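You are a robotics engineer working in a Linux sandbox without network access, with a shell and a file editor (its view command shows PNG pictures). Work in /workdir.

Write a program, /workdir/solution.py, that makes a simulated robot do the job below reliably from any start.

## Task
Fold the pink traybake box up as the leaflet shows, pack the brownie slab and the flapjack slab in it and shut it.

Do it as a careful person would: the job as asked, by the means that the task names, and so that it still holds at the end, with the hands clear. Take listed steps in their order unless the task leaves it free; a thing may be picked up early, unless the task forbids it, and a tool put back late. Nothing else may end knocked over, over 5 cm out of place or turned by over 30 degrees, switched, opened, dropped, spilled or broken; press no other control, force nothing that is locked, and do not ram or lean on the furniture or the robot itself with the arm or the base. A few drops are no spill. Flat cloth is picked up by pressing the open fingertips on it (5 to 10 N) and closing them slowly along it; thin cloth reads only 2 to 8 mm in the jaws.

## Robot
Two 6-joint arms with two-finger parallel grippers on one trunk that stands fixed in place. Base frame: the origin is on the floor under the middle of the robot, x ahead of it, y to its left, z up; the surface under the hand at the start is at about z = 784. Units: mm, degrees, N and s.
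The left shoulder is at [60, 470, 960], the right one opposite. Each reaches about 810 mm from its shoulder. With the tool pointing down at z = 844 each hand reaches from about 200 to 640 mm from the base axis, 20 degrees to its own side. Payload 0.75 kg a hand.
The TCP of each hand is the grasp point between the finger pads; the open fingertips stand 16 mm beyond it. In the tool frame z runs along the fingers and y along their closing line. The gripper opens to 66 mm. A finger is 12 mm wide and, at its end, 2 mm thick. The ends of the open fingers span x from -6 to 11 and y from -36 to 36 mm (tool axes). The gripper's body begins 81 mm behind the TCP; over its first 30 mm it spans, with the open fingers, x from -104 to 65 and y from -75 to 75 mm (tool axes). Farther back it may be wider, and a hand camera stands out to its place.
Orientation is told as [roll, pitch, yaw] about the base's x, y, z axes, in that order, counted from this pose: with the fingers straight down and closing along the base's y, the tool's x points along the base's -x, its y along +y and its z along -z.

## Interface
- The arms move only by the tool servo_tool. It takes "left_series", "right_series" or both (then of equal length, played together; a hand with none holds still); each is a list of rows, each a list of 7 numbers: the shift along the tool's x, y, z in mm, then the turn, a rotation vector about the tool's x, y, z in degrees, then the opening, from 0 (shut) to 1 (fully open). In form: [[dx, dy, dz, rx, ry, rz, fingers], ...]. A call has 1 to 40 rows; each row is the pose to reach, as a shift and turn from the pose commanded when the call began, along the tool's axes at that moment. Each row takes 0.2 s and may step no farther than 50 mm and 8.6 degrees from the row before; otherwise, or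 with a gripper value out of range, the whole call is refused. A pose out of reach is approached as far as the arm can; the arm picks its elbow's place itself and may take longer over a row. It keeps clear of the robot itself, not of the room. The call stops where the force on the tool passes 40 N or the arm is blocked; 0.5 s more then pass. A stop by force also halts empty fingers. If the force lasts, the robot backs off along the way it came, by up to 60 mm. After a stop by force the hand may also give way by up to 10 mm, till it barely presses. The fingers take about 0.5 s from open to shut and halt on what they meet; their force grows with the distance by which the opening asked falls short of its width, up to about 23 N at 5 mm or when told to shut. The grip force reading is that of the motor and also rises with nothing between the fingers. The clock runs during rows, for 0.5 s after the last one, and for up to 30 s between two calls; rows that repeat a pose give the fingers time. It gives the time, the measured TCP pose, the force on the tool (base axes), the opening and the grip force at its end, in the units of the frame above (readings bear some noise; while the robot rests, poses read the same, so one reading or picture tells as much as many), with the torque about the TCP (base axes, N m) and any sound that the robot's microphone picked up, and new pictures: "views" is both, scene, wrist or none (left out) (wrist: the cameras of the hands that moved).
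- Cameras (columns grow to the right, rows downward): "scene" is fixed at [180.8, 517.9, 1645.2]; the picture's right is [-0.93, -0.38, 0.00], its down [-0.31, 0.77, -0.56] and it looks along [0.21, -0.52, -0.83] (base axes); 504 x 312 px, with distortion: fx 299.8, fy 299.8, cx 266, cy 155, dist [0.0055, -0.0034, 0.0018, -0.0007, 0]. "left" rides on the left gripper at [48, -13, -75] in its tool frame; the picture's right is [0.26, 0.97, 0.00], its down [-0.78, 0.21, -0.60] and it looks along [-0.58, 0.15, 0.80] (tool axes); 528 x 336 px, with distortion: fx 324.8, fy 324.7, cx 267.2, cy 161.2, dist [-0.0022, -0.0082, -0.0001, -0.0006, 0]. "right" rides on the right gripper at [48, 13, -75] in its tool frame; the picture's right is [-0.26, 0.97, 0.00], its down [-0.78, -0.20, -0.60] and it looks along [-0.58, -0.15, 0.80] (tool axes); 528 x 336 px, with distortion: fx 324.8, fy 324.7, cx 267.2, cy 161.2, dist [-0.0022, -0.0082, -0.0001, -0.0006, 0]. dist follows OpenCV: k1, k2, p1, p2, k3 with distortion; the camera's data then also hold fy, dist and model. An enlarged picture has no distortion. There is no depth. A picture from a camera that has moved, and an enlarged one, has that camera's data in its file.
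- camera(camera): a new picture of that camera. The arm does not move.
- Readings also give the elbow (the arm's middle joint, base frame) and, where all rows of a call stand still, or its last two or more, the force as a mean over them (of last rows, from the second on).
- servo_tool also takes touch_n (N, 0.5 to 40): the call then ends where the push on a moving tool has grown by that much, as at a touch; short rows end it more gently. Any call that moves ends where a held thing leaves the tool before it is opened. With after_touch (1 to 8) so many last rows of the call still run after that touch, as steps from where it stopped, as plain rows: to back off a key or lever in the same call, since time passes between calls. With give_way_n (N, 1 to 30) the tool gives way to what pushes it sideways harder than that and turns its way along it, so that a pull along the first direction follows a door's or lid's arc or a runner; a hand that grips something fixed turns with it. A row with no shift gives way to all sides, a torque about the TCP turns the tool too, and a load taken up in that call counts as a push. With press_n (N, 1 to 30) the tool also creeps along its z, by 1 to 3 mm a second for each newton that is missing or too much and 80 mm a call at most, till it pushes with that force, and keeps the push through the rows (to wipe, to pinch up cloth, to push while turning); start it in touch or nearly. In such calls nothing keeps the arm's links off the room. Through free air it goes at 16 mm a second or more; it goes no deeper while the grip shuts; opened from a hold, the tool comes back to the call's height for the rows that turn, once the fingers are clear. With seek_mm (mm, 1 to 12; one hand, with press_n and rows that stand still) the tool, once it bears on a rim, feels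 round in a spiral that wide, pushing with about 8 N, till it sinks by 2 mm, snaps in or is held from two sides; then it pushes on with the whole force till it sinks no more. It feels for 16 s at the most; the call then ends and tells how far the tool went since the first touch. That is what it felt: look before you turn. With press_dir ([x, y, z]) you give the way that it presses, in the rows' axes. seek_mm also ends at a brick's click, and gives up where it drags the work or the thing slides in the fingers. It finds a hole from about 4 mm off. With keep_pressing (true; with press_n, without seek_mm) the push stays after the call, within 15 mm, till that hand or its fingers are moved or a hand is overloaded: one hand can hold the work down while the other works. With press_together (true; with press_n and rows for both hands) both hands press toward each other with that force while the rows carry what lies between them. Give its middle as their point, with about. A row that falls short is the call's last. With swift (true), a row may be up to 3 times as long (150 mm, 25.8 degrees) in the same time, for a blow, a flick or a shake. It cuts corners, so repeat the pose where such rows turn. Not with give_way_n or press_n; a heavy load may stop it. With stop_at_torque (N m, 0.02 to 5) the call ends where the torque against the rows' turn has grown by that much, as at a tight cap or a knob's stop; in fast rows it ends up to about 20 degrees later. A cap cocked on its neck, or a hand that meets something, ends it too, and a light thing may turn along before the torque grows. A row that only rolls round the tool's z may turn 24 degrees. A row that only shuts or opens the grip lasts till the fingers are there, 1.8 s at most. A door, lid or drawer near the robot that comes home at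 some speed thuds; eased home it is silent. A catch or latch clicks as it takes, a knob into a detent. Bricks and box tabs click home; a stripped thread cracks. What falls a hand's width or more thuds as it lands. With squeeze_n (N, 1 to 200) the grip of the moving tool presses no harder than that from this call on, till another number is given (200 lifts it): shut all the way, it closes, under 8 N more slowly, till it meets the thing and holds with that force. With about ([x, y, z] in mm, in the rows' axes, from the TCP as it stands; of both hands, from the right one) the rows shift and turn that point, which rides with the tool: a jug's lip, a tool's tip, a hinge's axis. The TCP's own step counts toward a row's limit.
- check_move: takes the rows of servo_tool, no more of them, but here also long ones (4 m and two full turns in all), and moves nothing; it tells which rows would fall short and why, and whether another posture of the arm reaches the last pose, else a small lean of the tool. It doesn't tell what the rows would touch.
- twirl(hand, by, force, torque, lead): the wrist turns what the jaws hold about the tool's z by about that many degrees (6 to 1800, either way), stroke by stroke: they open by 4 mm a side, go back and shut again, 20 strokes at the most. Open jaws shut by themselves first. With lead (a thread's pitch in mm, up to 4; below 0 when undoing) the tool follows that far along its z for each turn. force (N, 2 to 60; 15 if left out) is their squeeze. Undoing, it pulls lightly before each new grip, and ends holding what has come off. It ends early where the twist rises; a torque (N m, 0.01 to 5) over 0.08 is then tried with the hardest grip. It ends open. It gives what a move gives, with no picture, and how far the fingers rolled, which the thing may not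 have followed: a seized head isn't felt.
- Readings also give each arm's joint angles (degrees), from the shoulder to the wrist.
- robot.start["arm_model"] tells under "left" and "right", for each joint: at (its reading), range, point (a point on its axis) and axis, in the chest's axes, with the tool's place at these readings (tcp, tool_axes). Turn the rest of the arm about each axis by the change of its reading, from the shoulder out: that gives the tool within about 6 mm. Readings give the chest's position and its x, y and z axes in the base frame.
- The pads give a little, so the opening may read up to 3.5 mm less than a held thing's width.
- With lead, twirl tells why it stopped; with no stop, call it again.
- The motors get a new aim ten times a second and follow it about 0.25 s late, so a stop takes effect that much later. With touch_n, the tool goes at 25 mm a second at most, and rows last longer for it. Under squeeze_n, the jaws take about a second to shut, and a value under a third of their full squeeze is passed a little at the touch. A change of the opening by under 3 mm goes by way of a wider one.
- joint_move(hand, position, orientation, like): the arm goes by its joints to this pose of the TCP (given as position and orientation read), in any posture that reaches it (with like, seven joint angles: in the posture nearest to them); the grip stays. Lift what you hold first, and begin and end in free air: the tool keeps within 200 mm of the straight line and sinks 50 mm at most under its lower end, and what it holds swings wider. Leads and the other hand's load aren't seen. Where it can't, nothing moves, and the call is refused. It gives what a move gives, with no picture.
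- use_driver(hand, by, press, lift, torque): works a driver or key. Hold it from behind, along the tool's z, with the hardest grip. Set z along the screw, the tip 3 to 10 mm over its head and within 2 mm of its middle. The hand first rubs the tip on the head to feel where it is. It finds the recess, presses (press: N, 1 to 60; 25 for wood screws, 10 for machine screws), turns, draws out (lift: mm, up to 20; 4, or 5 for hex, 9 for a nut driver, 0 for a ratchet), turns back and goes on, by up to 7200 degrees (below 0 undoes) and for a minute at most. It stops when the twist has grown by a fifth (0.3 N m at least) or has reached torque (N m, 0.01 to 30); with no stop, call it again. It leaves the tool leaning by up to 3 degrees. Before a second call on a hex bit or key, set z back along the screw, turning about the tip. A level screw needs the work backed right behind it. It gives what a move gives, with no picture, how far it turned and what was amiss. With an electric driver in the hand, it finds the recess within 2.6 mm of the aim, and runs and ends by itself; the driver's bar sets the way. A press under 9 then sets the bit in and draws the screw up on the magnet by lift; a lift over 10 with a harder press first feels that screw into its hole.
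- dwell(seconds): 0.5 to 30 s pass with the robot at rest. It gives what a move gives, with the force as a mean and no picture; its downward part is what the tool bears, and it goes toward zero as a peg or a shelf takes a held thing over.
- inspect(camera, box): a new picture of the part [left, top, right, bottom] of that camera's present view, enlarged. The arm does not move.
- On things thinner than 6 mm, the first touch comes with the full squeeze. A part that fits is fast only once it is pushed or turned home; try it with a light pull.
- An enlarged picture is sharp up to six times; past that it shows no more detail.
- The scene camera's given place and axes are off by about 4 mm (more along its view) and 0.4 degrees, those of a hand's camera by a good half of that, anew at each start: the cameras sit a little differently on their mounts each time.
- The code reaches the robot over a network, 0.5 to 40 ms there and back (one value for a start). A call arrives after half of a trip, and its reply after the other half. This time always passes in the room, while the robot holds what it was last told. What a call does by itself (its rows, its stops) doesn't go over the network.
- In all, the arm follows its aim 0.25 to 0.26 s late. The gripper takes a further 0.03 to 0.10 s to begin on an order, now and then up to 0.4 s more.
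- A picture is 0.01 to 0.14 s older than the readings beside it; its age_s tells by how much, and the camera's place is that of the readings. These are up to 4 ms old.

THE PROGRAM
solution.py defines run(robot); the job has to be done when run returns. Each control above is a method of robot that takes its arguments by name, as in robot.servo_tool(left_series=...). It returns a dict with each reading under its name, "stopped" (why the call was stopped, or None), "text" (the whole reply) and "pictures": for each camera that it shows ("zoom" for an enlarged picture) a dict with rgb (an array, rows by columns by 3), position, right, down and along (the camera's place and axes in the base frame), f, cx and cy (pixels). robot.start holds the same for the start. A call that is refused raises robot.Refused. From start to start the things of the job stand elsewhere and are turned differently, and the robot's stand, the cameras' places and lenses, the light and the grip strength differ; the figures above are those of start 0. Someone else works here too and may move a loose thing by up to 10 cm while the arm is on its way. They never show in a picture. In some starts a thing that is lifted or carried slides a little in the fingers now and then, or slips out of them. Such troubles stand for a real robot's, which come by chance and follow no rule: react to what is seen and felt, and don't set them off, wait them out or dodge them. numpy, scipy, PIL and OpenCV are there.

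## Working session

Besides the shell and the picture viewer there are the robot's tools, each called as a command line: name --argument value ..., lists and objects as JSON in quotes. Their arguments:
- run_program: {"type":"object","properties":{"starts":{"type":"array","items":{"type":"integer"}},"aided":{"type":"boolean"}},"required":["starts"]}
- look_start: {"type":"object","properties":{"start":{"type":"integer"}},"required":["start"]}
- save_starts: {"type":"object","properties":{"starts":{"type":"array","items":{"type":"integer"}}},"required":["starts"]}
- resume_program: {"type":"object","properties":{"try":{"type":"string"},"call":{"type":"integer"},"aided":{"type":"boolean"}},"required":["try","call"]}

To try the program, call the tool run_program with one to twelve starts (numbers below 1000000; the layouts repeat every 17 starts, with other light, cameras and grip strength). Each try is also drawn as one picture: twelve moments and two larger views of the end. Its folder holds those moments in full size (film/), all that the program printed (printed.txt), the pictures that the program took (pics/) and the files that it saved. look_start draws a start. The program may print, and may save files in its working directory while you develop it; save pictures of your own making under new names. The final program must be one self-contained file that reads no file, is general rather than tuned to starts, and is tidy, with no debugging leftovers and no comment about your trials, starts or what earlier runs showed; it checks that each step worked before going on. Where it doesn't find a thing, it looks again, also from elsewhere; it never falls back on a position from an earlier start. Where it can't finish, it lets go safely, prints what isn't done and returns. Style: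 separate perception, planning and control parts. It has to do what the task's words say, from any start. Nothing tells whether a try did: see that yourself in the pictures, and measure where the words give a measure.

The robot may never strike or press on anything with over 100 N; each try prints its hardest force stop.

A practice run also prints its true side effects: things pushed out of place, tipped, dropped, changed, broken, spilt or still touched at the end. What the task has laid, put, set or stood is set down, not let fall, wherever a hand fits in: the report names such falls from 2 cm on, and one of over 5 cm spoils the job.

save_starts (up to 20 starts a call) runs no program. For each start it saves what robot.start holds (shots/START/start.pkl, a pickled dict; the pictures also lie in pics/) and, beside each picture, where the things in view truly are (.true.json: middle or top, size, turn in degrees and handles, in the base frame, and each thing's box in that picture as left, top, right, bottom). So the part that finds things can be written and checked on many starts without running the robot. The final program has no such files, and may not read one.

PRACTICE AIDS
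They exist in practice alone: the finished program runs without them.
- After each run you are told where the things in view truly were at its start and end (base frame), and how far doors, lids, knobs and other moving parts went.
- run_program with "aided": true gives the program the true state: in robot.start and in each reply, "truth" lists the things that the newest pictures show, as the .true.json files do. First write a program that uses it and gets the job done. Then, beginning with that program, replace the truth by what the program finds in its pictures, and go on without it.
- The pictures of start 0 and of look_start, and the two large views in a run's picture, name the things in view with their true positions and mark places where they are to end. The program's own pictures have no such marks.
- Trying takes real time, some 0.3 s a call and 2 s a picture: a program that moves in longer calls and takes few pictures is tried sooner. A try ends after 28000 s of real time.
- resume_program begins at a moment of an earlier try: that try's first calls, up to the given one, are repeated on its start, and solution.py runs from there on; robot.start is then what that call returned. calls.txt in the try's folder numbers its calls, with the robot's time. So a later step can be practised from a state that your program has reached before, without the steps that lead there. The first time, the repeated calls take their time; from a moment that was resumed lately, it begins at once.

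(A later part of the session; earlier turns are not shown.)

```bash
cd /workdir && wc -l src/*.py && cat src/a_geometry.py
```

```text
  328 src/a_geometry.py
  411 src/b_perception.py
  398 src/c_planning.py
  242 src/d_control.py
  593 src/e_job.py
 1972 total
"""Fold the pink traybake box, pack the brownie and the flapjack in it and shut it.

The file has four parts: geometry (box, hand and arm models), perception (finding
things and calibrating the arms from pictures), planning (hand paths in the box's
frame) and control (running the paths, and the job with its checks).

Box frame: origin on the table under the middle of the base, Y toward the lid,
X toward the far side wall, Z up. Units are mm, degrees, N and s.
"""
import re
from collections import namedtuple
from contextlib import suppress
from itertools import product

import cv2
import numpy as np
from scipy import ndimage
from scipy.spatial import ConvexHull

# =============================================================================
# Geometry
# =============================================================================

TABLE_Z = 784.0
TABLE_FRICTION = 0.58
HANDS = ("left", "right")
OTHER = {"left": "right", "right": "left"}
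EX, EY, EZ = np.eye(3)


def vec(*values):
    return np.array(values, float)


def unit(v):
    return np.asarray(v, float) / np.linalg.norm(v)


def units(rows):
    return rows / (np.linalg.norm(rows, axis=-1, keepdims=True) + 1e-12)


def sin(degrees):
    return np.sin(np.radians(degrees))


def cos(degrees):
    return np.cos(np.radians(degrees))


def bearing(x, y):
    return np.degrees(np.arctan2(y, x))


def wrap(degrees, period=360.0):
    return (degrees + period / 2) % period - period / 2


def turn(rotation_vector):
    """Rotation matrix of a rotation vector in degrees."""
    return cv2.Rodrigues(np.radians(np.asarray(rotation_vector, float)))[0]


def turn_of(matrix):
    """Rotation vector, in degrees, of a rotation matrix."""
    axis = vec(matrix[2, 1] - matrix[1, 2], matrix[0, 2] - matrix[2, 0], matrix[1, 0] - matrix[0, 1]) / 2
    size = np.linalg.norm(axis)
    return axis * bearing((np.trace(matrix) - 1) / 2, size) / max(size, 1e-12)


def about_y(degrees):
    c, s = cos(degrees), sin(degrees)
    return np.array([[c, 0, s], [0, 1, 0], [-s, 0, c]])


def about_z(degrees):
    c, s = cos(degrees), sin(degrees)
    return np.array([[c, -s, 0], [s, c, 0], [0, 0, 1]])


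class Frame(namedtuple("Frame", "p R")):
    """A rigid placement: origin p and axes R (as columns)."""

    @staticmethod
    def on_table(x, y, yaw):
        return Frame(vec(x, y, TABLE_Z), about_z(yaw))

    @property
    def yaw(self):
        return bearing(self.R[0, 0], self.R[1, 0])

    def out(self, points):
        return np.asarray(points, float) @ self.R.T + self.p

    def into(self, points):
        return (np.asarray(points, float) - self.p) @ self.R

    def times(self, other):
        return Frame(self.out(other.p), self.R @ other.R)

    def inverse(self):
        return Frame(-self.p @ self.R, self.R.T)


# ---- the box ----------------------------------------------------------------

CARD = 2.8
SIDES = {"near": -1, "far": 1}
Panel = namedtuple("Panel", "parent hinge outward outline")


def _panels():
    """The blank's panels as they lie flat, each after the panel that it hangs on."""
    def across(*half):
        return np.array(list(half) + [(-x, y) for x, y in half[::-1]], float)

    def strip(parent, y, *half):
        return Panel(parent, vec(0, y, CARD / 2), np.sign(y) * EY, across(*half))

    panels = {
        "base": Panel(None, None, None, across((81.5, -76.5), (81.5, 76.5))),
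        "front wall": strip("base", -76.5, (83.1, -76.5), (83.1, -135.6)),
        "wall top": strip("front wall", -135.6, (78.7, -135.6), (78.7, -142.5)),
        "inner wall": strip("wall top", -142.5, (78.7, -142.5), (75.6, -198.1), (62, -198.1), (60, -201.1),
                            (29, -201.1), (27, -198.1)),
        "back wall": strip("base", 76.5, (81.4, 76.5), (81.4, 135.6)),
        "lid": strip("back wall", 135.6, (77.7, 135.6), (77.7, 278.7)),
        "flap": strip("lid", 278.7, (72.2, 278.7), (60.5, 328.3)),
    }
    ear = np.array([(84.5, 73.2), (138.8, 73.2), (138.8, 112.3), (129, 132.3), (84.5, 132.3)])
    wall = np.array([(81.5, -73.4), (140.7, -73.4), (140.7, 73.4), (81.5, 73.4)])
    wing = np.array([(77.7, 141.9), (91.5, 146.7), (104.7, 157.6), (117.3, 174.7), (128.3, 197.8),
                     (128.3, 251), (77.7, 270.7)])
    for side, sx in SIDES.items():
        panels[f"{side} side"] = Panel("base", vec(81.5 * sx, 0, CARD / 2), sx * EX, wall * (sx, 1))
        panels[f"{side} wing"] = Panel("lid", vec(77 * sx, 0, CARD / 2), sx * EX, wing * (sx, 1))
        for end, sy in (("front", -1), ("back", 1)):
            panels[f"{side} {end} ear"] = Panel(f"{side} side", vec(0, 73.2 * sy, CARD / 2), sy * EY, ear * (sx, sy))
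    return panels


PANELS = _panels()
CREASES = list(PANELS)[1:]
FRONT = ("front wall", "wall top", "inner wall")
BACK = ("back wall", "lid", "flap")
LOCKED = dict.fromkeys([*FRONT, *(f"{side} {part}" for side in SIDES for part in ("side", "front ear"))], 90.0)
SPRUNG_OPEN = (52, 40, 60)  # where the creases of the rolled front come to rest if its tabs haven't caught
Box = namedtuple("Box", "frame angles")


def hangs_on(name, crease):
    return name is not None and (name == crease or hangs_on(PANELS[name].parent, crease))


def slope(name, angles):
    """By how much a panel is turned by its own crease and the parallel ones that it hangs on."""
    return sum(angle for crease, angle in angles.items() if hangs_on(name, crease))


def panel_frames(angles):
    """For each panel, the frame that takes its points from the flat blank to the folded box."""
    frames = {"base": Frame(np.zeros(3), np.eye(3))}
    for name, panel in PANELS.items():
        if panel.parent:
            R = turn(np.cross(panel.outward, EZ) * angles.get(name, 0.0))
            frames[name] = frames[panel.parent].times(Frame(panel.hinge - R @ panel.hinge, R))
    return frames


def lifted(points, z):
    return np.column_stack([points, np.full(len(points), z)])


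def rim_points(outline, step):
    """Points about `step` apart round a polygon."""
    return np.vstack([np.linspace(a, b, int(np.linalg.norm(b - a) / step) + 1, endpoint=False)
                      for a, b in zip(outline, np.roll(outline, -1, 0))])


def box_corners(angles):
    return np.vstack([frame.out(lifted(PANELS[name].outline, 0)) for name, frame in panel_frames(angles).items()])


def rest_angle(held_at):
    """Where a crease springs back to after it has been held at an angle for some seconds."""
    return 0.64 * max(0.0, held_at - 12)


SLABS = ("brownie", "flapjack")
SLAB = vec(46, 110, 18)  # a slab's frame lies on the table, with Y along its length
SLAB_CORNERS = np.array([(1, 1, 0), (-1, 1, 0), (-1, -1, 0), (1, -1, 0)]) * SLAB / 2
BAND = 50.0  # length of the paper band round its middle

# ---- the hand ---------------------------------------------------------------

OPEN = 66.0
TIP = vec(2.5, 0, 16)  # the point midway between the fingertips, in the tool frame
DOWN = np.diag([-1.0, 1.0, -1.0])


class Solid:
    """A convex body."""

    def __init__(self, points):
        self.points = np.array(points, float)
        self.planes = np.unique(ConvexHull(self.points).equations.round(6), axis=0)

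    @staticmethod
    def of_slices(*slices):
        """From rectangles (z, x from, x to, y from, y to)."""
        return Solid([(x, y, z) for z, x0, x1, y0, y1 in slices for x in (x0, x1) for y in (y0, y1)])

    def distance(self, points):
        """A lower bound of each point's distance; negative inside."""
        return (points @ self.planes[:, :3].T + self.planes[:, 3]).max(-1)


# In tool axes, from TIP; the finger is the one on the +y side, with the jaws shut.
FINGER = Solid.of_slices((0, -5.2, 5.2, 0, 2.3), (-58, -23, 26, 5, 27), (-72, -27, 28, 6, 30), (-90, -19, 19, 6, 30))
PALM = (
    Solid.of_slices((-86, -19, 23, -76, 76), (-112, -19, 23, -76, 76)),  # rail
    Solid.of_slices((-100, -30, 32, -22, 22), (-225, -30, 30, -28, 28)),  # motor and wrist
    Solid.of_slices((-115, -108, -30, -23, 23), (-155, -108, -30, -23, 23)),  # bracket
    Solid.of_slices((-88, 30, 66, -28, 28), (-116, 30, 66, -28, 28)),  # camera
)


def finger_distance(points, gap, side):
    """Distance from one finger (side +1 or -1) of points given in the hand's frame."""
    return FINGER.distance(points * (1, side, 1) - gap / 2 * EY)


def hand_distance(points, gap):
    return np.min([finger_distance(points, gap, side) for side in (1, -1)] + [s.distance(points) for s in PALM], 0)


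def hand_corners(gap):
    """The corners of each of the hand's solids."""
    return [(FINGER.points + gap / 2 * EY) * (1, side, 1) for side in (1, -1)] + [s.points for s in PALM]


# ---- the arms ---------------------------------------------------------------

SHOULDER = {"left": vec(60, 470, 960), "right": vec(60, -470, 960)}
MIRROR = {"left": -1, "right": 1}
UPPER_ARM, FOREARM, WRIST_TO_TCP = vec(59.55, 0, 300), 300.0, 199.7
JOINT_RANGE = np.array([[-175, 175], [-104, 70], [24, 178], [-172, 172], [-103, 124], [-172, 172.0]])
STAND_FRONT, STAND_TOP = 182.0, 833.0
Chain = namedtuple("Chain", "points axes tool")


def chain(hand, q):
    """A point on each joint's axis, the axes, and the tool's frame."""
    s, shoulder = MIRROR[hand], SHOULDER[hand]
    R0 = about_z(s * q[0])
    R1 = R0 @ about_y(q[1])
    R2 = R1 @ about_y(q[2])
    R3 = R2 @ about_z(s * q[3])
    R = R3 @ about_y(q[4]) @ about_z(s * q[5])
    elbow = shoulder + R1 @ UPPER_ARM
    wrist = elbow + FOREARM * R2[:, 2]
    return Chain(np.array([shoulder, shoulder, elbow, wrist, wrist, wrist]),
                 np.array([s * EZ, R0[:, 1], R0[:, 1], s * R2[:, 2], R3[:, 1], s * R[:, 2]]),
                 Frame(wrist + WRIST_TO_TCP * R[:, 2], R))


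def joints_for(hand, tool):
    """Joint angles, elbow up and wrist bent down, for a tool frame; the arm is straight where it is too far."""
    s = MIRROR[hand]
    w = tool.p - WRIST_TO_TCP * tool.R[:, 2] - SHOULDER[hand]
    upper, crank = np.linalg.norm(UPPER_ARM), bearing(UPPER_ARM[2], UPPER_ARM[0])
    bend = np.degrees(np.arccos(np.clip((w @ w - upper ** 2 - FOREARM ** 2) / (2 * upper * FOREARM), -1, 1)))
    swing = bearing(w[0], w[1])
    lift = bearing(w[2], np.hypot(w[0], w[1])) - bearing(upper + FOREARM * cos(bend), FOREARM * sin(bend))
    M = (about_z(swing) @ about_y(lift + bend)).T @ tool.R
    return vec(s * swing, lift - crank, bend + crank, s * bearing(M[0, 2], M[1, 2]),
               bearing(M[2, 2], np.hypot(M[0, 2], M[1, 2])), s * bearing(-M[2, 0], M[2, 1]))


def gravity_levers(links):
    """Gravity's torque on each joint per unit of weight out along the upper arm, forearm, tool z and tool x."""
    points, axes, tool = links
    arms = np.array([(points[2] - points[1]) / FOREARM, (points[3] - points[2]) / FOREARM, tool.R[:, 2], tool.R[:, 0]])
    levers = np.outer(axes[:, 1], arms[:, 0]) - np.outer(axes[:, 0], arms[:, 1])
    levers[2:, 0] = levers[3:, 1] = 0
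    return levers


class ArmModel:
    """Tells from the joint readings where the fingertips and the hand's camera truly are."""

    # Unknowns: joint offsets, camera shift and tilt, stand shift and tilt, flex under weight, link lengths.
    OFFSET, CAMERA_SHIFT, CAMERA_TILT = slice(0, 6), slice(6, 9), slice(9, 12)
    STAND_SHIFT, STAND_TILT, FLEX, LENGTH = slice(12, 15), slice(15, 17), slice(17, 21), slice(21, 23)
    USUAL = np.r_[np.zeros(17), 0, 0.3, 0, 0, -1.5, -0.7]
    SPREAD = np.r_[[1.5] * 3, [3] * 3, [2.3] * 3, [0.25] * 3, 4, 4, 2, 0.7, 0.7, 0.7, 0.7, 0.4, 0.4, 2, 2]

    def __init__(self, hand, errors=USUAL):
        self.hand, self.errors = hand, np.array(errors)
        s = MIRROR[hand]
        right, along = unit([-0.2559 * s, 0.9667, 0]), unit([-0.5767, -0.15266 * s, 0.8025])
        mount = Frame(vec(47.7, 12.65 * s, -74.8), np.column_stack([right, np.cross(along, right), along]))
        self.mount = Frame(errors[self.CAMERA_SHIFT] - TIP, turn(errors[self.CAMERA_TILT])).times(mount)
        tilt = turn([*errors[self.STAND_TILT], 0])
        self.stand = Frame(SHOULDER[hand] - tilt @ SHOULDER[hand] + errors[self.STAND_SHIFT], tilt)

    def tips(self, q):
        levers = gravity_levers(chain(self.hand, q))
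        load = np.r_[levers[1:3] @ (1, 0.5, 0.15, 0), levers[3:5, 2]]
        points, _, tool = chain(self.hand, q + self.errors[self.OFFSET] + np.r_[0, self.errors[self.FLEX] * load, 0])
        longer = self.errors[self.LENGTH] @ (points[2:4] - points[1:3]) / FOREARM
        return self.stand.times(Frame(tool.out(TIP) + longer, tool.R))

    def camera(self, q):
        return self.tips(q).times(self.mount)

    def readings_for(self, tips):
        """The joint readings at which the fingertips are truly at this frame."""
        aim = Frame(tips.p - tips.R @ TIP - 15 * unit(tips.p - SHOULDER[self.hand]), tips.R)
        for _ in range(4):
            got = self.tips(joints_for(self.hand, aim))
            aim = Frame(aim.p + tips.p - got.p, tips.R @ got.R.T @ aim.R)
        return joints_for(self.hand, aim)


def reachable(model, tips):
    q = model.readings_for(tips)
    return bool(np.all(q > JOINT_RANGE[:, 0]) and np.all(q < JOINT_RANGE[:, 1]))
```

```bash
cd /workdir && cat src/b_perception.py
```

```text
# =============================================================================
# Perception
# =============================================================================

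def ramp(values, zero, one):
    return np.clip((values - zero) / (one - zero), 0, 1)


class Camera:
    def __init__(self, data, frame):
        self.frame, self.size = frame, vec(*data["rgb"].shape[1::-1])
        self.focal, self.centre = vec(data["f"], data.get("fy", data["f"])), vec(data["cx"], data["cy"])
        self.distortion = data.get("dist", np.zeros(5))

    def project(self, points):
        local = self.frame.into(points)
        x, y = np.moveaxis(np.clip(local[..., :2] / np.maximum(local[..., 2:], 1e-3), -1.6, 1.6), -1, 0)
        k1, k2, p1, p2, k3 = self.distortion
        r = x * x + y * y
        scale = 1 + r * (k1 + r * (k2 + r * k3))
        return np.stack([x * scale + 2 * p1 * x * y + p2 * (r + 2 * x * x),
                         y * scale + p1 * (r + 2 * y * y) + 2 * p2 * x * y], -1) * self.focal + self.centre

    def pixel_size(self, point):
        return np.linalg.norm(point - self.frame.p) / self.focal[0]


class Picture(Camera):
    """A picture with its camera's frame, its colours relative to white, and where the dark robot hides things."""

    def __init__(self, data, frame, doubt):
        """`doubt` tells by how much the camera may be off, in mm and in degrees about its PIVOT."""
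        super().__init__(data, frame)
        self.doubt = doubt
        rgb = cv2.GaussianBlur(data["rgb"].astype("float32"), (0, 0), 0.6) + 6
        red, blue, self.light = np.log(rgb[..., 0] / rgb[..., 1]), np.log(rgb[..., 2] / rgb[..., 1]), rgb.mean(2)
        grey = (np.abs(red) < 0.22) & (np.abs(blue) < 0.3) & (rgb.max(2) < 250)
        grey &= self.light >= np.percentile(self.light[grey], 60) if grey.any() else False
        self.red, self.blue = (tint - (np.median(tint[grey]) if grey.any() else 0) for tint in (red, blue))
        pink = self.red + 1.5 * np.minimum(cv2.blur(self.blue, (3, 3)) + 0.03, 0)
        card = (pink > 0.3) & (self.light > 50)
        usual = (np.percentile(pink[card], 30), np.median(self.light[card])) if card.sum() > 300 else (0.45, 150)
        pink, shade = pink / usual[0], self.light / usual[1]
        dark = (shade < 0.72) & (cv2.blur(pink, (3, 3)) < 0.7 + 0.3 * ramp(shade, 0.6, 0.4))
        self.pink = np.clip(pink, 0, 1)
        self.hidden = cv2.dilate(cv2.erode(dark.astype("float32"), np.ones((5, 5))), np.ones((11, 11)))


def sample(layer, pixels, outside=0.0):
    return ndimage.map_coordinates(layer, [pixels[..., 1], pixels[..., 0]], order=1, cval=outside)


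def given_frame(data):
    u, _, v = np.linalg.svd(np.column_stack([data["right"], data["down"], data["along"]]))
    return Frame(vec(*data["position"]), u @ v)


PIVOT = 100 * EZ  # in a camera's axes; near the fingertips, for a hand's camera

# ---- following the box ------------------------------------------------------

def crease_along(name, a, b):
    """The crease that an edge of a panel lies along, or None for a cut edge."""
    for crease in CREASES:
        parent, hinge, outward, _ = PANELS[crease]
        if name in (crease, parent) and np.abs((np.array([a, b]) - hinge) @ outward).max() < 1:
            return crease
    return None


def edges(outline):
    """Each edge of a polygon with the way out of it."""
    sense = np.sign(cv2.contourArea(outline.astype("float32"), True))
    corners = lifted(outline, 0)
    return [(a, b, sense * np.cross(unit(b - a), EZ)) for a, b in zip(corners, np.roll(corners, -1, 0))]


def _rim_table():
    """Points along the flat panels' edges: place, the way out of the card, panel, and whether it is a cut edge."""
    rows = []
    for index, (name, panel) in enumerate(PANELS.items()):
        for a, b, out in edges(panel.outline):
            length, crease = np.linalg.norm(b - a), crease_along(name, a, b)
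            if length > 8 and crease in (None, name):
                rows += [(a + s * unit(b - a), out, index, not crease) for s in np.linspace(3, length - 3, int(length / 4))]
    return map(np.array, zip(*rows))


def _inner_points(outline):
    """A grid of points well inside a flat panel."""
    grid = product(*(np.arange(low + 6, high, 11) for low, high in zip(outline.min(0), outline.max(0))))
    inside = [point for point in grid if cv2.pointPolygonTest(outline.astype("float32"), point, True) > 5]
    return lifted(np.reshape(inside, (-1, 2)), CARD / 2)


def _faces(name):
    """The planes that bound a flat panel: normals, distances, and which are pink, as cut edges aren't."""
    outline = PANELS[name].outline
    rows = [(out, out @ a, bool(crease_along(name, a, b))) for a, b, out in edges(outline[ConvexHull(outline).vertices])]
    return [np.array(part) for part in zip((EZ, CARD, True), (-EZ, 0, True), *rows)]


RIM, RIM_OUT, RIM_PANEL, RIM_CUT = _rim_table()
INNER = {name: _inner_points(panel.outline) for name, panel in PANELS.items()}
FACES = [_faces(name) for name in PANELS]
MOVED_BY = np.array([[hangs_on(name, crease) for crease in CREASES] for name in PANELS])
Rims = namedtuple("Rims", "points across along panel")


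def cast(frames, eye, points):
    """For rays from the eye through points: at what part of that way they meet a panel, and whether it is pink there."""
    met, pink = np.full(points.shape[:-1], np.inf), np.zeros(points.shape[:-1], bool)
    for frame, (normals, distances, colours) in zip(frames, FACES):
        rates = (points - eye) @ (frame.R @ normals.T) + 1e-9
        crossings = (distances - normals @ frame.into(eye)) / rates
        entries = np.where(rates < 0, crossings, -np.inf)
        entry = entries.max(-1)
        first = (entry > 0) & (entry < np.minimum(met, np.where(rates > 0, crossings, np.inf).min(-1)))
        met[first], pink[first] = entry[first], colours[entries[first].argmax(-1)]
    return met, pink


def visible_rims(box, picture, among=slice(None)):
    """The rim points at which a picture should show the pink end, with the ways across and along the rim."""
    frames = [box.frame.times(frame) for frame in panel_frames(box.angles).values()]
    eye, panel = picture.frame.p, RIM_PANEL[among]
    origins, axes = (np.array(part)[panel] for part in zip(*frames))
    normal, outward = axes[:, :, 2], np.einsum("nij,nj->ni", axes, RIM_OUT[among])
    middle = np.einsum("nij,nj->ni", axes, RIM[among] + CARD / 2 * EZ) + origins
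    sight, distance = units(eye - middle), np.linalg.norm(eye - middle, axis=1)
    side, along = np.sign(np.sum(sight * normal, 1, keepdims=True)), np.cross(normal, outward)
    across = side * units(np.cross(along, sight))
    points = middle + CARD / 2 * np.where(RIM_CUT[among, None], side * normal, across)
    blur = np.maximum(1.1 * distance / picture.focal[0], 1.2)[:, None] * across
    met, pink = cast(frames, eye, np.array([points - blur, points, points + blur]))
    keep = pink[0] & ~pink[2] & ((1 - met[1]) * distance < 4)
    return Rims(points[keep], across[keep], along[keep], panel[keep])


def find_rims(picture, rims, reach):
    """Where across each rim, within `reach` mm, the pink falls off most: offset, fall, and whether the place shows."""
    step = max(0.7 * picture.pixel_size(rims.points.mean(0)), 0.45) if len(rims.points) else 1.0
    count = int(reach / step) + 4
    offsets = np.arange(-count, count + 1) * step
    start, end, beside = picture.project(rims.points + np.array([0 * rims.along, rims.across, 1.3 * rims.along]))
    pixels = start[:, None] + offsets[:, None] * (end - start)[:, None]
    pink = np.mean([sample(picture.pink, pixels + k * (beside - start)[:, None]) for k in (-1, 0, 1)], 0)
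    shows = sample(picture.hidden, pixels, 1.0) == 0
    fall, offsets = (pink[:, :-4] - pink[:, 4:]) * (shows[:, :-4] & shows[:, 4:]), offsets[2:-2]
    best = 1 + np.argmax((fall * (1 - 0.35 * (offsets / offsets[-1]) ** 2))[:, 1:-1], 1)
    before, peak, after = (fall[np.arange(len(fall)), best + k] for k in (-1, 0, 1))
    offset = offsets[best] + step / 2 * np.clip((before - after) / np.minimum(before - 2 * peak + after, -1e-6), -2, 2)
    return offset, peak * (peak >= np.maximum(before, after)), shows[:, count - 2] & shows[:, count + 2]


def support(box, pictures, crease, among):
    """For each panel, how well the pictures bear out the chosen rims; the crease's own panel also has to look pink."""
    scores = np.zeros(len(PANELS))
    inner = box.frame.out(panel_frames(box.angles)[crease].out(INNER[crease]))
    for picture in pictures:
        pixels = picture.project(inner)
        bare = (sample(picture.pink, pixels) < 0.3) & (sample(picture.hidden, pixels, 1.0) == 0)
        scores[list(PANELS).index(crease)] -= 0.3 * bare.sum()
        rims = visible_rims(box, picture, among)
        offset, fall, shows = find_rims(picture, rims, 2.5)
        np.add.at(scores, rims.panel, (np.minimum(fall, 0.6) / (1 + (offset / 4) ** 2) - 0.2) * shows)
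    return dict(zip(PANELS, scores))


def search_angle(box, pictures, crease):
    """Tries all angles of one crease; the inner wall's takes the narrow wall top along."""
    def turned(by):
        share = 0.45 * (crease == "inner wall")
        return box._replace(angles={**box.angles, crease: box.angles[crease] + (1 - share) * by,
                                    "wall top": box.angles["wall top"] + share * by})

    def merit(by, among):
        scores = support(turned(by), pictures, crease, among)
        farther_out = [name for name in PANELS if name != crease and hangs_on(name, crease)]
        scores.update({name: max(scores[name], -1) for name in farther_out})  # these may stand at other angles
        return sum(scores.values()) - min(abs(by) / 10, 2)

    now = box.angles[crease] + box.angles["wall top"] * (crease == "inner wall")
    low = -3 if PANELS[crease].parent == "base" else -40
    high = {"inner wall": 185, "front wall": 98, "back wall": 94, "lid": 100}.get(crease, 125)
    turns = np.array([by for by in np.arange(-210, 210, 3.5) if low < now + by < high or by == 0])
    merits = np.array([merit(by, MOVED_BY[RIM_PANEL, CREASES.index(crease)]) for by in turns])
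    peaks = sorted(np.flatnonzero(merits == ndimage.maximum_filter1d(merits, 7)), key=lambda i: -merits[i])[:3]
    # All rims judge between the best angles, since a panel also hides some.
    return turned(max(turns[peaks], key=lambda by: merit(by, slice(None))))


def search_place(box, pictures, reach):
    """Tries places and turns of the whole box within `reach` mm, on ever finer grids."""
    step = reach / 6
    while True:
        grid = np.array(list(product(range(-6, 7), range(-6, 7), [0]))) * step
        turns = np.arange(-5, 6) * step / 3.3
        scores = np.zeros((len(turns), len(grid)))
        for picture in pictures:
            rims = visible_rims(box, picture)
            pairs = rims.points[::3] - box.frame.p + np.multiply.outer([-0.8 * step, 0.8 * step], rims.across[::3])
            for score, by in zip(scores, turns):
                pixels = picture.project(pairs[:, None] @ about_z(by).T + grid[:, None] + box.frame.p)
                inner, outer = sample(picture.pink, pixels)
                score += np.sum((inner - outer - 0.1) * (sample(picture.hidden, pixels[1], 1.0) == 0), 1)
        i, j = np.unravel_index(np.argmax(scores - np.linalg.norm(grid, axis=1) / reach), scores.shape)
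        box = box._replace(frame=Frame(box.frame.p + grid[j], about_z(turns[i]) @ box.frame.R))
        if step < 4:
            return box
        step /= 2.7


Fit = namedtuple("Fit", "box covariance shown matched")


def fit(box, pictures, doubts, reaches=(7, 4, 2.5, 2.5)):
    """Moves the box, its creases and the pictures' frames till the rims lie on the edges that the pictures show.

    `doubts` are the spreads of the box's x, y and yaw and of each crease. The result tells the covariance of these
    and of each picture's shift and turn, and for each panel how many rim points showed and how many matched.
    """
    spreads = np.concatenate([doubts] + [np.repeat(picture.doubt, 3) for picture in pictures])
    change = np.zeros(len(spreads))
    for reach in reaches:
        rows, offsets, noises, panels, shown = [], [], [], [], np.zeros(len(PANELS))
        frames = [box.frame.times(frame) for frame in panel_frames(box.angles).values()][1:]
        hinges = [(frame.out(PANELS[name].hinge), frame.R @ np.cross(PANELS[name].outward, EZ))
                  for name, frame in zip(CREASES, frames)]
        for i, picture in enumerate(pictures):
            rims = visible_rims(box, picture)
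            offset, fall, shows = find_rims(picture, rims, reach)
            lever = [np.radians(np.cross(rims.points - origin, rims.across)) @ axis
                     for origin, axis in [(box.frame.p, EZ), *hinges, (picture.frame.out(PIVOT), np.eye(3))]]
            row = np.zeros((len(offset), len(spreads)))
            row[:, :len(doubts)] = np.column_stack([rims.across[:, :2], lever[0], np.transpose(lever[1:-1]) * MOVED_BY[rims.panel]])
            row[:, len(doubts) + 6 * i:][:, :6] = -np.column_stack([rims.across, lever[-1]])
            found = fall > 0.25
            rows.append(row[found]), offsets.append(offset[found]), panels.append(rims.panel[found])
            noises.append(0.4 + 0.5 * np.linalg.norm(rims.points[found] - picture.frame.p, axis=1) / picture.focal[0])
            shown += np.bincount(rims.panel[shows | found], minlength=len(PANELS))
        rows, offsets, noises, panels = map(np.concatenate, (rows, offsets, noises, panels))
        step = np.zeros(len(spreads))
        for width in np.geomspace(reach, max(reach / 5, 0.8), 6):
            weights = 1 / noises ** 2 / (1 + ((offsets - rows @ step) / width) ** 2) ** 2
            covariance = np.linalg.inv(rows.T * weights @ rows + np.diag(spreads ** -2.0))
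            step = covariance @ (rows.T * weights @ offsets - change / spreads ** 2)
        change += step
        box = Box(Frame(box.frame.p + (*step[:2], 0), about_z(step[2]) @ box.frame.R),
                  {name: box.angles[name] + by for name, by in zip(CREASES, step[3:])})
        for picture, (shift, tilt) in zip(pictures, step[len(doubts):].reshape(-1, 2, 3)):
            pivot, R = picture.frame.out(PIVOT), turn(tilt)
            picture.frame = Frame(pivot + shift - R @ pivot, R).times(picture.frame)
    matched = np.bincount(panels[np.abs(offsets - rows @ step) < 1.5 * noises], minlength=len(PANELS))
    return Fit(box, covariance, shown, matched)


def convincing(result):
    return result.matched.sum() > max(40, 0.55 * result.shown.sum())


def follow(box, pictures, changed):
    """The box as the pictures show it, after the given creases have been worked on; None if it isn't near its place."""
    frames = [picture.frame for picture in pictures]
    doubts = np.r_[6, 6, 3, [10 if name in changed else 0.5 + 3 * (abs(box.angles[name]) > 3) for name in CREASES]]
    best = None
    for reach in (15, 130):
        for picture, frame in zip(pictures, frames):
            picture.frame = frame
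        guess = search_place(box, pictures, reach)
        for crease in changed:
            guess = guess if crease == "wall top" else search_angle(guess, pictures, crease)
        result = fit(guess, pictures, doubts)
        if best is None or result.matched.sum() > 1.15 * best.matched.sum():
            best = result
        if best.matched.sum() > max(80, 0.72 * best.shown.sum()):
            break
    return best if convincing(best) else None


# ---- finding the blank and the slabs ----------------------------------------

def table_grid(step):
    """Points, by x and y, over all of the table that the arms may reach."""
    return np.stack(np.meshgrid(np.arange(150, 800, step), np.arange(-450, 700, step), TABLE_Z, indexing="ij"), -1)[:, :, 0]


def find_blank(pictures):
    """The flat blank, wherever it lies, or None."""
    step = 6.0
    grid = table_grid(step)
    views = [(picture, picture.project(grid)) for picture in pictures]
    pink = sum((sample(picture.pink, pixels) - 0.4) * (1 - sample(picture.hidden, pixels, 1.0)) for picture, pixels in views)
    places = []
    for yaw in range(-180, 180, 4):
        shape = np.zeros((117, 117), "float32")
        for panel in PANELS.values():
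            corners = lifted(panel.outline, 0) @ about_z(yaw).T
            cv2.fillPoly(shape, [np.round(corners[:, 1::-1] / step + 58).astype("int32")], 1)
        scores = cv2.filter2D(pink.astype("float32"), -1, shape, borderType=cv2.BORDER_CONSTANT)
        places.append((scores.max(), *grid.reshape(-1, 3)[scores.argmax(), :2], yaw))
    result = follow(Box(Frame.on_table(*max(places)[1:]), dict.fromkeys(CREASES, 0.0)), pictures, ())
    return result and result.box


def slab_colours(picture, name):
    """How much each pixel looks like a slab's paper band, and like its cake."""
    red, blue = cv2.blur(picture.red, (3, 3)), cv2.blur(picture.blue, (3, 3))
    if name == "flapjack":
        return ramp(red, -0.05, -0.22), ramp(blue, -0.15, -0.38) * ramp(red, 0, 0.1)
    bright = ramp(picture.light / np.percentile(picture.light, 92), 0.45, 0.65)
    return (cv2.morphologyEx(bright * ramp(np.abs(red), 0.3, 0.18), cv2.MORPH_CLOSE, np.ones((5, 5))),
            (1 - bright) * (0.3 + 0.7 * ramp(red - blue, 0.08, 0.22)) * ramp(red + 2 * blue, 0.5, 0.3))


def slab_likeness(picture, colours, origins, R, step):
    """For slabs at these origins: how like a slab its band and its two ends look, and how unlike it the ground round it."""
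    half = SLAB / 2
    x, y = (part.ravel() for part in np.meshgrid(*(np.linspace(0.7 - size, size - 0.7, int(2 * size / step)) for size in half[:2])))
    top = np.column_stack([x, y, np.full(len(x), SLAB[2])])
    ring = rim_points(np.array([(1, 1), (-1, 1), (-1, -1), (1, -1)]) * (half[:2] + step / 2), step)
    eye = (picture.frame.p - origins.mean(0)) @ R
    facing_eye = np.any((np.abs(ring) > half[:2]) & (np.sign(ring) * (eye[:2] - ring) > 0), 1)
    ring = np.column_stack([ring, SLAB[2] * ~facing_eye])
    band, cake = colours

    def mean(layer, points):
        return sample(layer, picture.project(points @ R.T + origins[:, None]), 0.5).mean(1)

    return np.array([mean(band, top[np.abs(y) < BAND / 2]), mean(cake, top[y > BAND / 2]), mean(cake, top[y < -BAND / 2]),
                     1 - mean(cake, ring)])


def fit_slab(picture, name, slab, least=0.4):
    """Moves and turns a slab in its plane till it fits a picture; None if it doesn't."""
    colours = [cv2.GaussianBlur(layer, (0, 0), 1.0 / picture.pixel_size(slab.p)) for layer in slab_colours(picture, name)]
    shifts = np.array(list(product(range(-2, 3), range(-2, 3), [0])))
    for step in (5, 2.5, 1.2, 0.6):
        origins, turns = slab.out(shifts * step), [slab.R @ about_z(by * step) for by in range(-2, 3)]
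        likeness = np.array([slab_likeness(picture, colours, origins, R, 3.0).T for R in turns])
        i, j = np.unravel_index(np.argmax(likeness @ (2, 1, 1, 1)), likeness.shape[:2])
        slab = Frame(origins[j], turns[i])
    return slab if likeness[i, j].min() > least and likeness[i, j].mean() > least + 0.2 else None


def find_slab(picture, name):
    """A slab that lies flat anywhere in a picture, or None."""
    band, cake = colours = slab_colours(picture, name)
    grid = table_grid(6.0)
    pixels = picture.project(grid + SLAB[2] * EZ)
    likely = (cv2.blur(sample(band, pixels), (5, 5)) > 0.6) & (cv2.blur(sample(cake, pixels), (19, 19)) > 0.07)
    if not likely.any():
        return None
    origins, yaws = grid[likely], np.arange(-90, 90, 10)
    scores = np.array([slab_likeness(picture, colours, origins, about_z(yaw), 11.0).prod(0) for yaw in yaws])
    i, j = np.unravel_index(scores.argmax(), scores.shape)
    return fit_slab(picture, name, Frame(origins[j], about_z(yaws[i])), 0.55)


# ---- calibrating the arms on the flat blank ---------------------------------

View = namedtuple("View", "hand joints picture place")


def locate_camera(picture, blank, reach):
    """Moves a picture's frame till it fits the flat blank; gives the covariance of its shift and turn, or None."""
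    picture.frame = blank.frame.times(search_place(blank, [picture], reach).frame.inverse()).times(picture.frame)
    result = fit(blank, [picture], np.full(3 + len(CREASES), 1e-3), (min(reach / 2, 12), 6, 4, 2.5, 2.5))
    return result.covariance[-6:, -6:] if convincing(result) else None


def calibrate(views, blanks, models):
    """The arm models and the blank's places that explain the hands' views of it best, and the views that agree."""
    count = len(ArmModel.USUAL)
    usual = np.r_[ArmModel.USUAL, ArmModel.USUAL, np.ravel([(*blank.frame.p[:2], blank.frame.yaw) for blank in blanks])]
    spread = np.r_[ArmModel.SPREAD, ArmModel.SPREAD, [12, 12, 2] * len(blanks)]
    values = np.r_[models["left"].errors, models["right"].errors, usual[2 * count:]]
    scatter = np.diag(np.repeat([0.7, 0.18], 3) ** 2)

    def unpack(x):
        return ({hand: ArmModel(hand, x[i * count:][:count]) for i, hand in enumerate(HANDS)},
                [blank._replace(frame=Frame.on_table(*place)) for blank, place in zip(blanks, x[2 * count:].reshape(-1, 3))])

    def misses(x):
        arms, places = unpack(x)
        rows = [np.zeros(0)]
        for view, seen, weight in located:
            told, seen = arms[view.hand].camera(view.joints), places[view.place].frame.times(seen)
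            rows.append(weight @ np.r_[seen.out(PIVOT) - told.out(PIVOT), turn_of(seen.R @ told.R.T)])
        return np.concatenate(rows)

    for reach in (50, 10):
        located = []
        for view in views:
            view.picture.frame = models[view.hand].camera(view.joints)
            covariance = locate_camera(view.picture, blanks[view.place], reach)
            if covariance is not None:
                located.append((view, blanks[view.place].frame.inverse().times(view.picture.frame),
                                np.linalg.inv(np.linalg.cholesky(covariance + scatter))))
        start = misses(values)
        slopes = np.transpose([(misses(values + 0.01 * step) - start) / 0.01 for step in np.diag(spread)])
        for width in np.geomspace(20, 4, 8):
            miss = misses(values)
            sizes = np.linalg.norm(miss.reshape(-1, 6), axis=1)
            weighted = slopes.T / np.repeat(1 + (sizes / width) ** 2, 6)
            values = values - spread * np.linalg.solve(weighted @ slopes + np.eye(len(values)),
                                                       weighted @ miss + (values - usual) / spread)
        models, blanks = unpack(values)
    return models, blanks, [view for (view, _, _), size in zip(located, sizes) if size < 5]
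```

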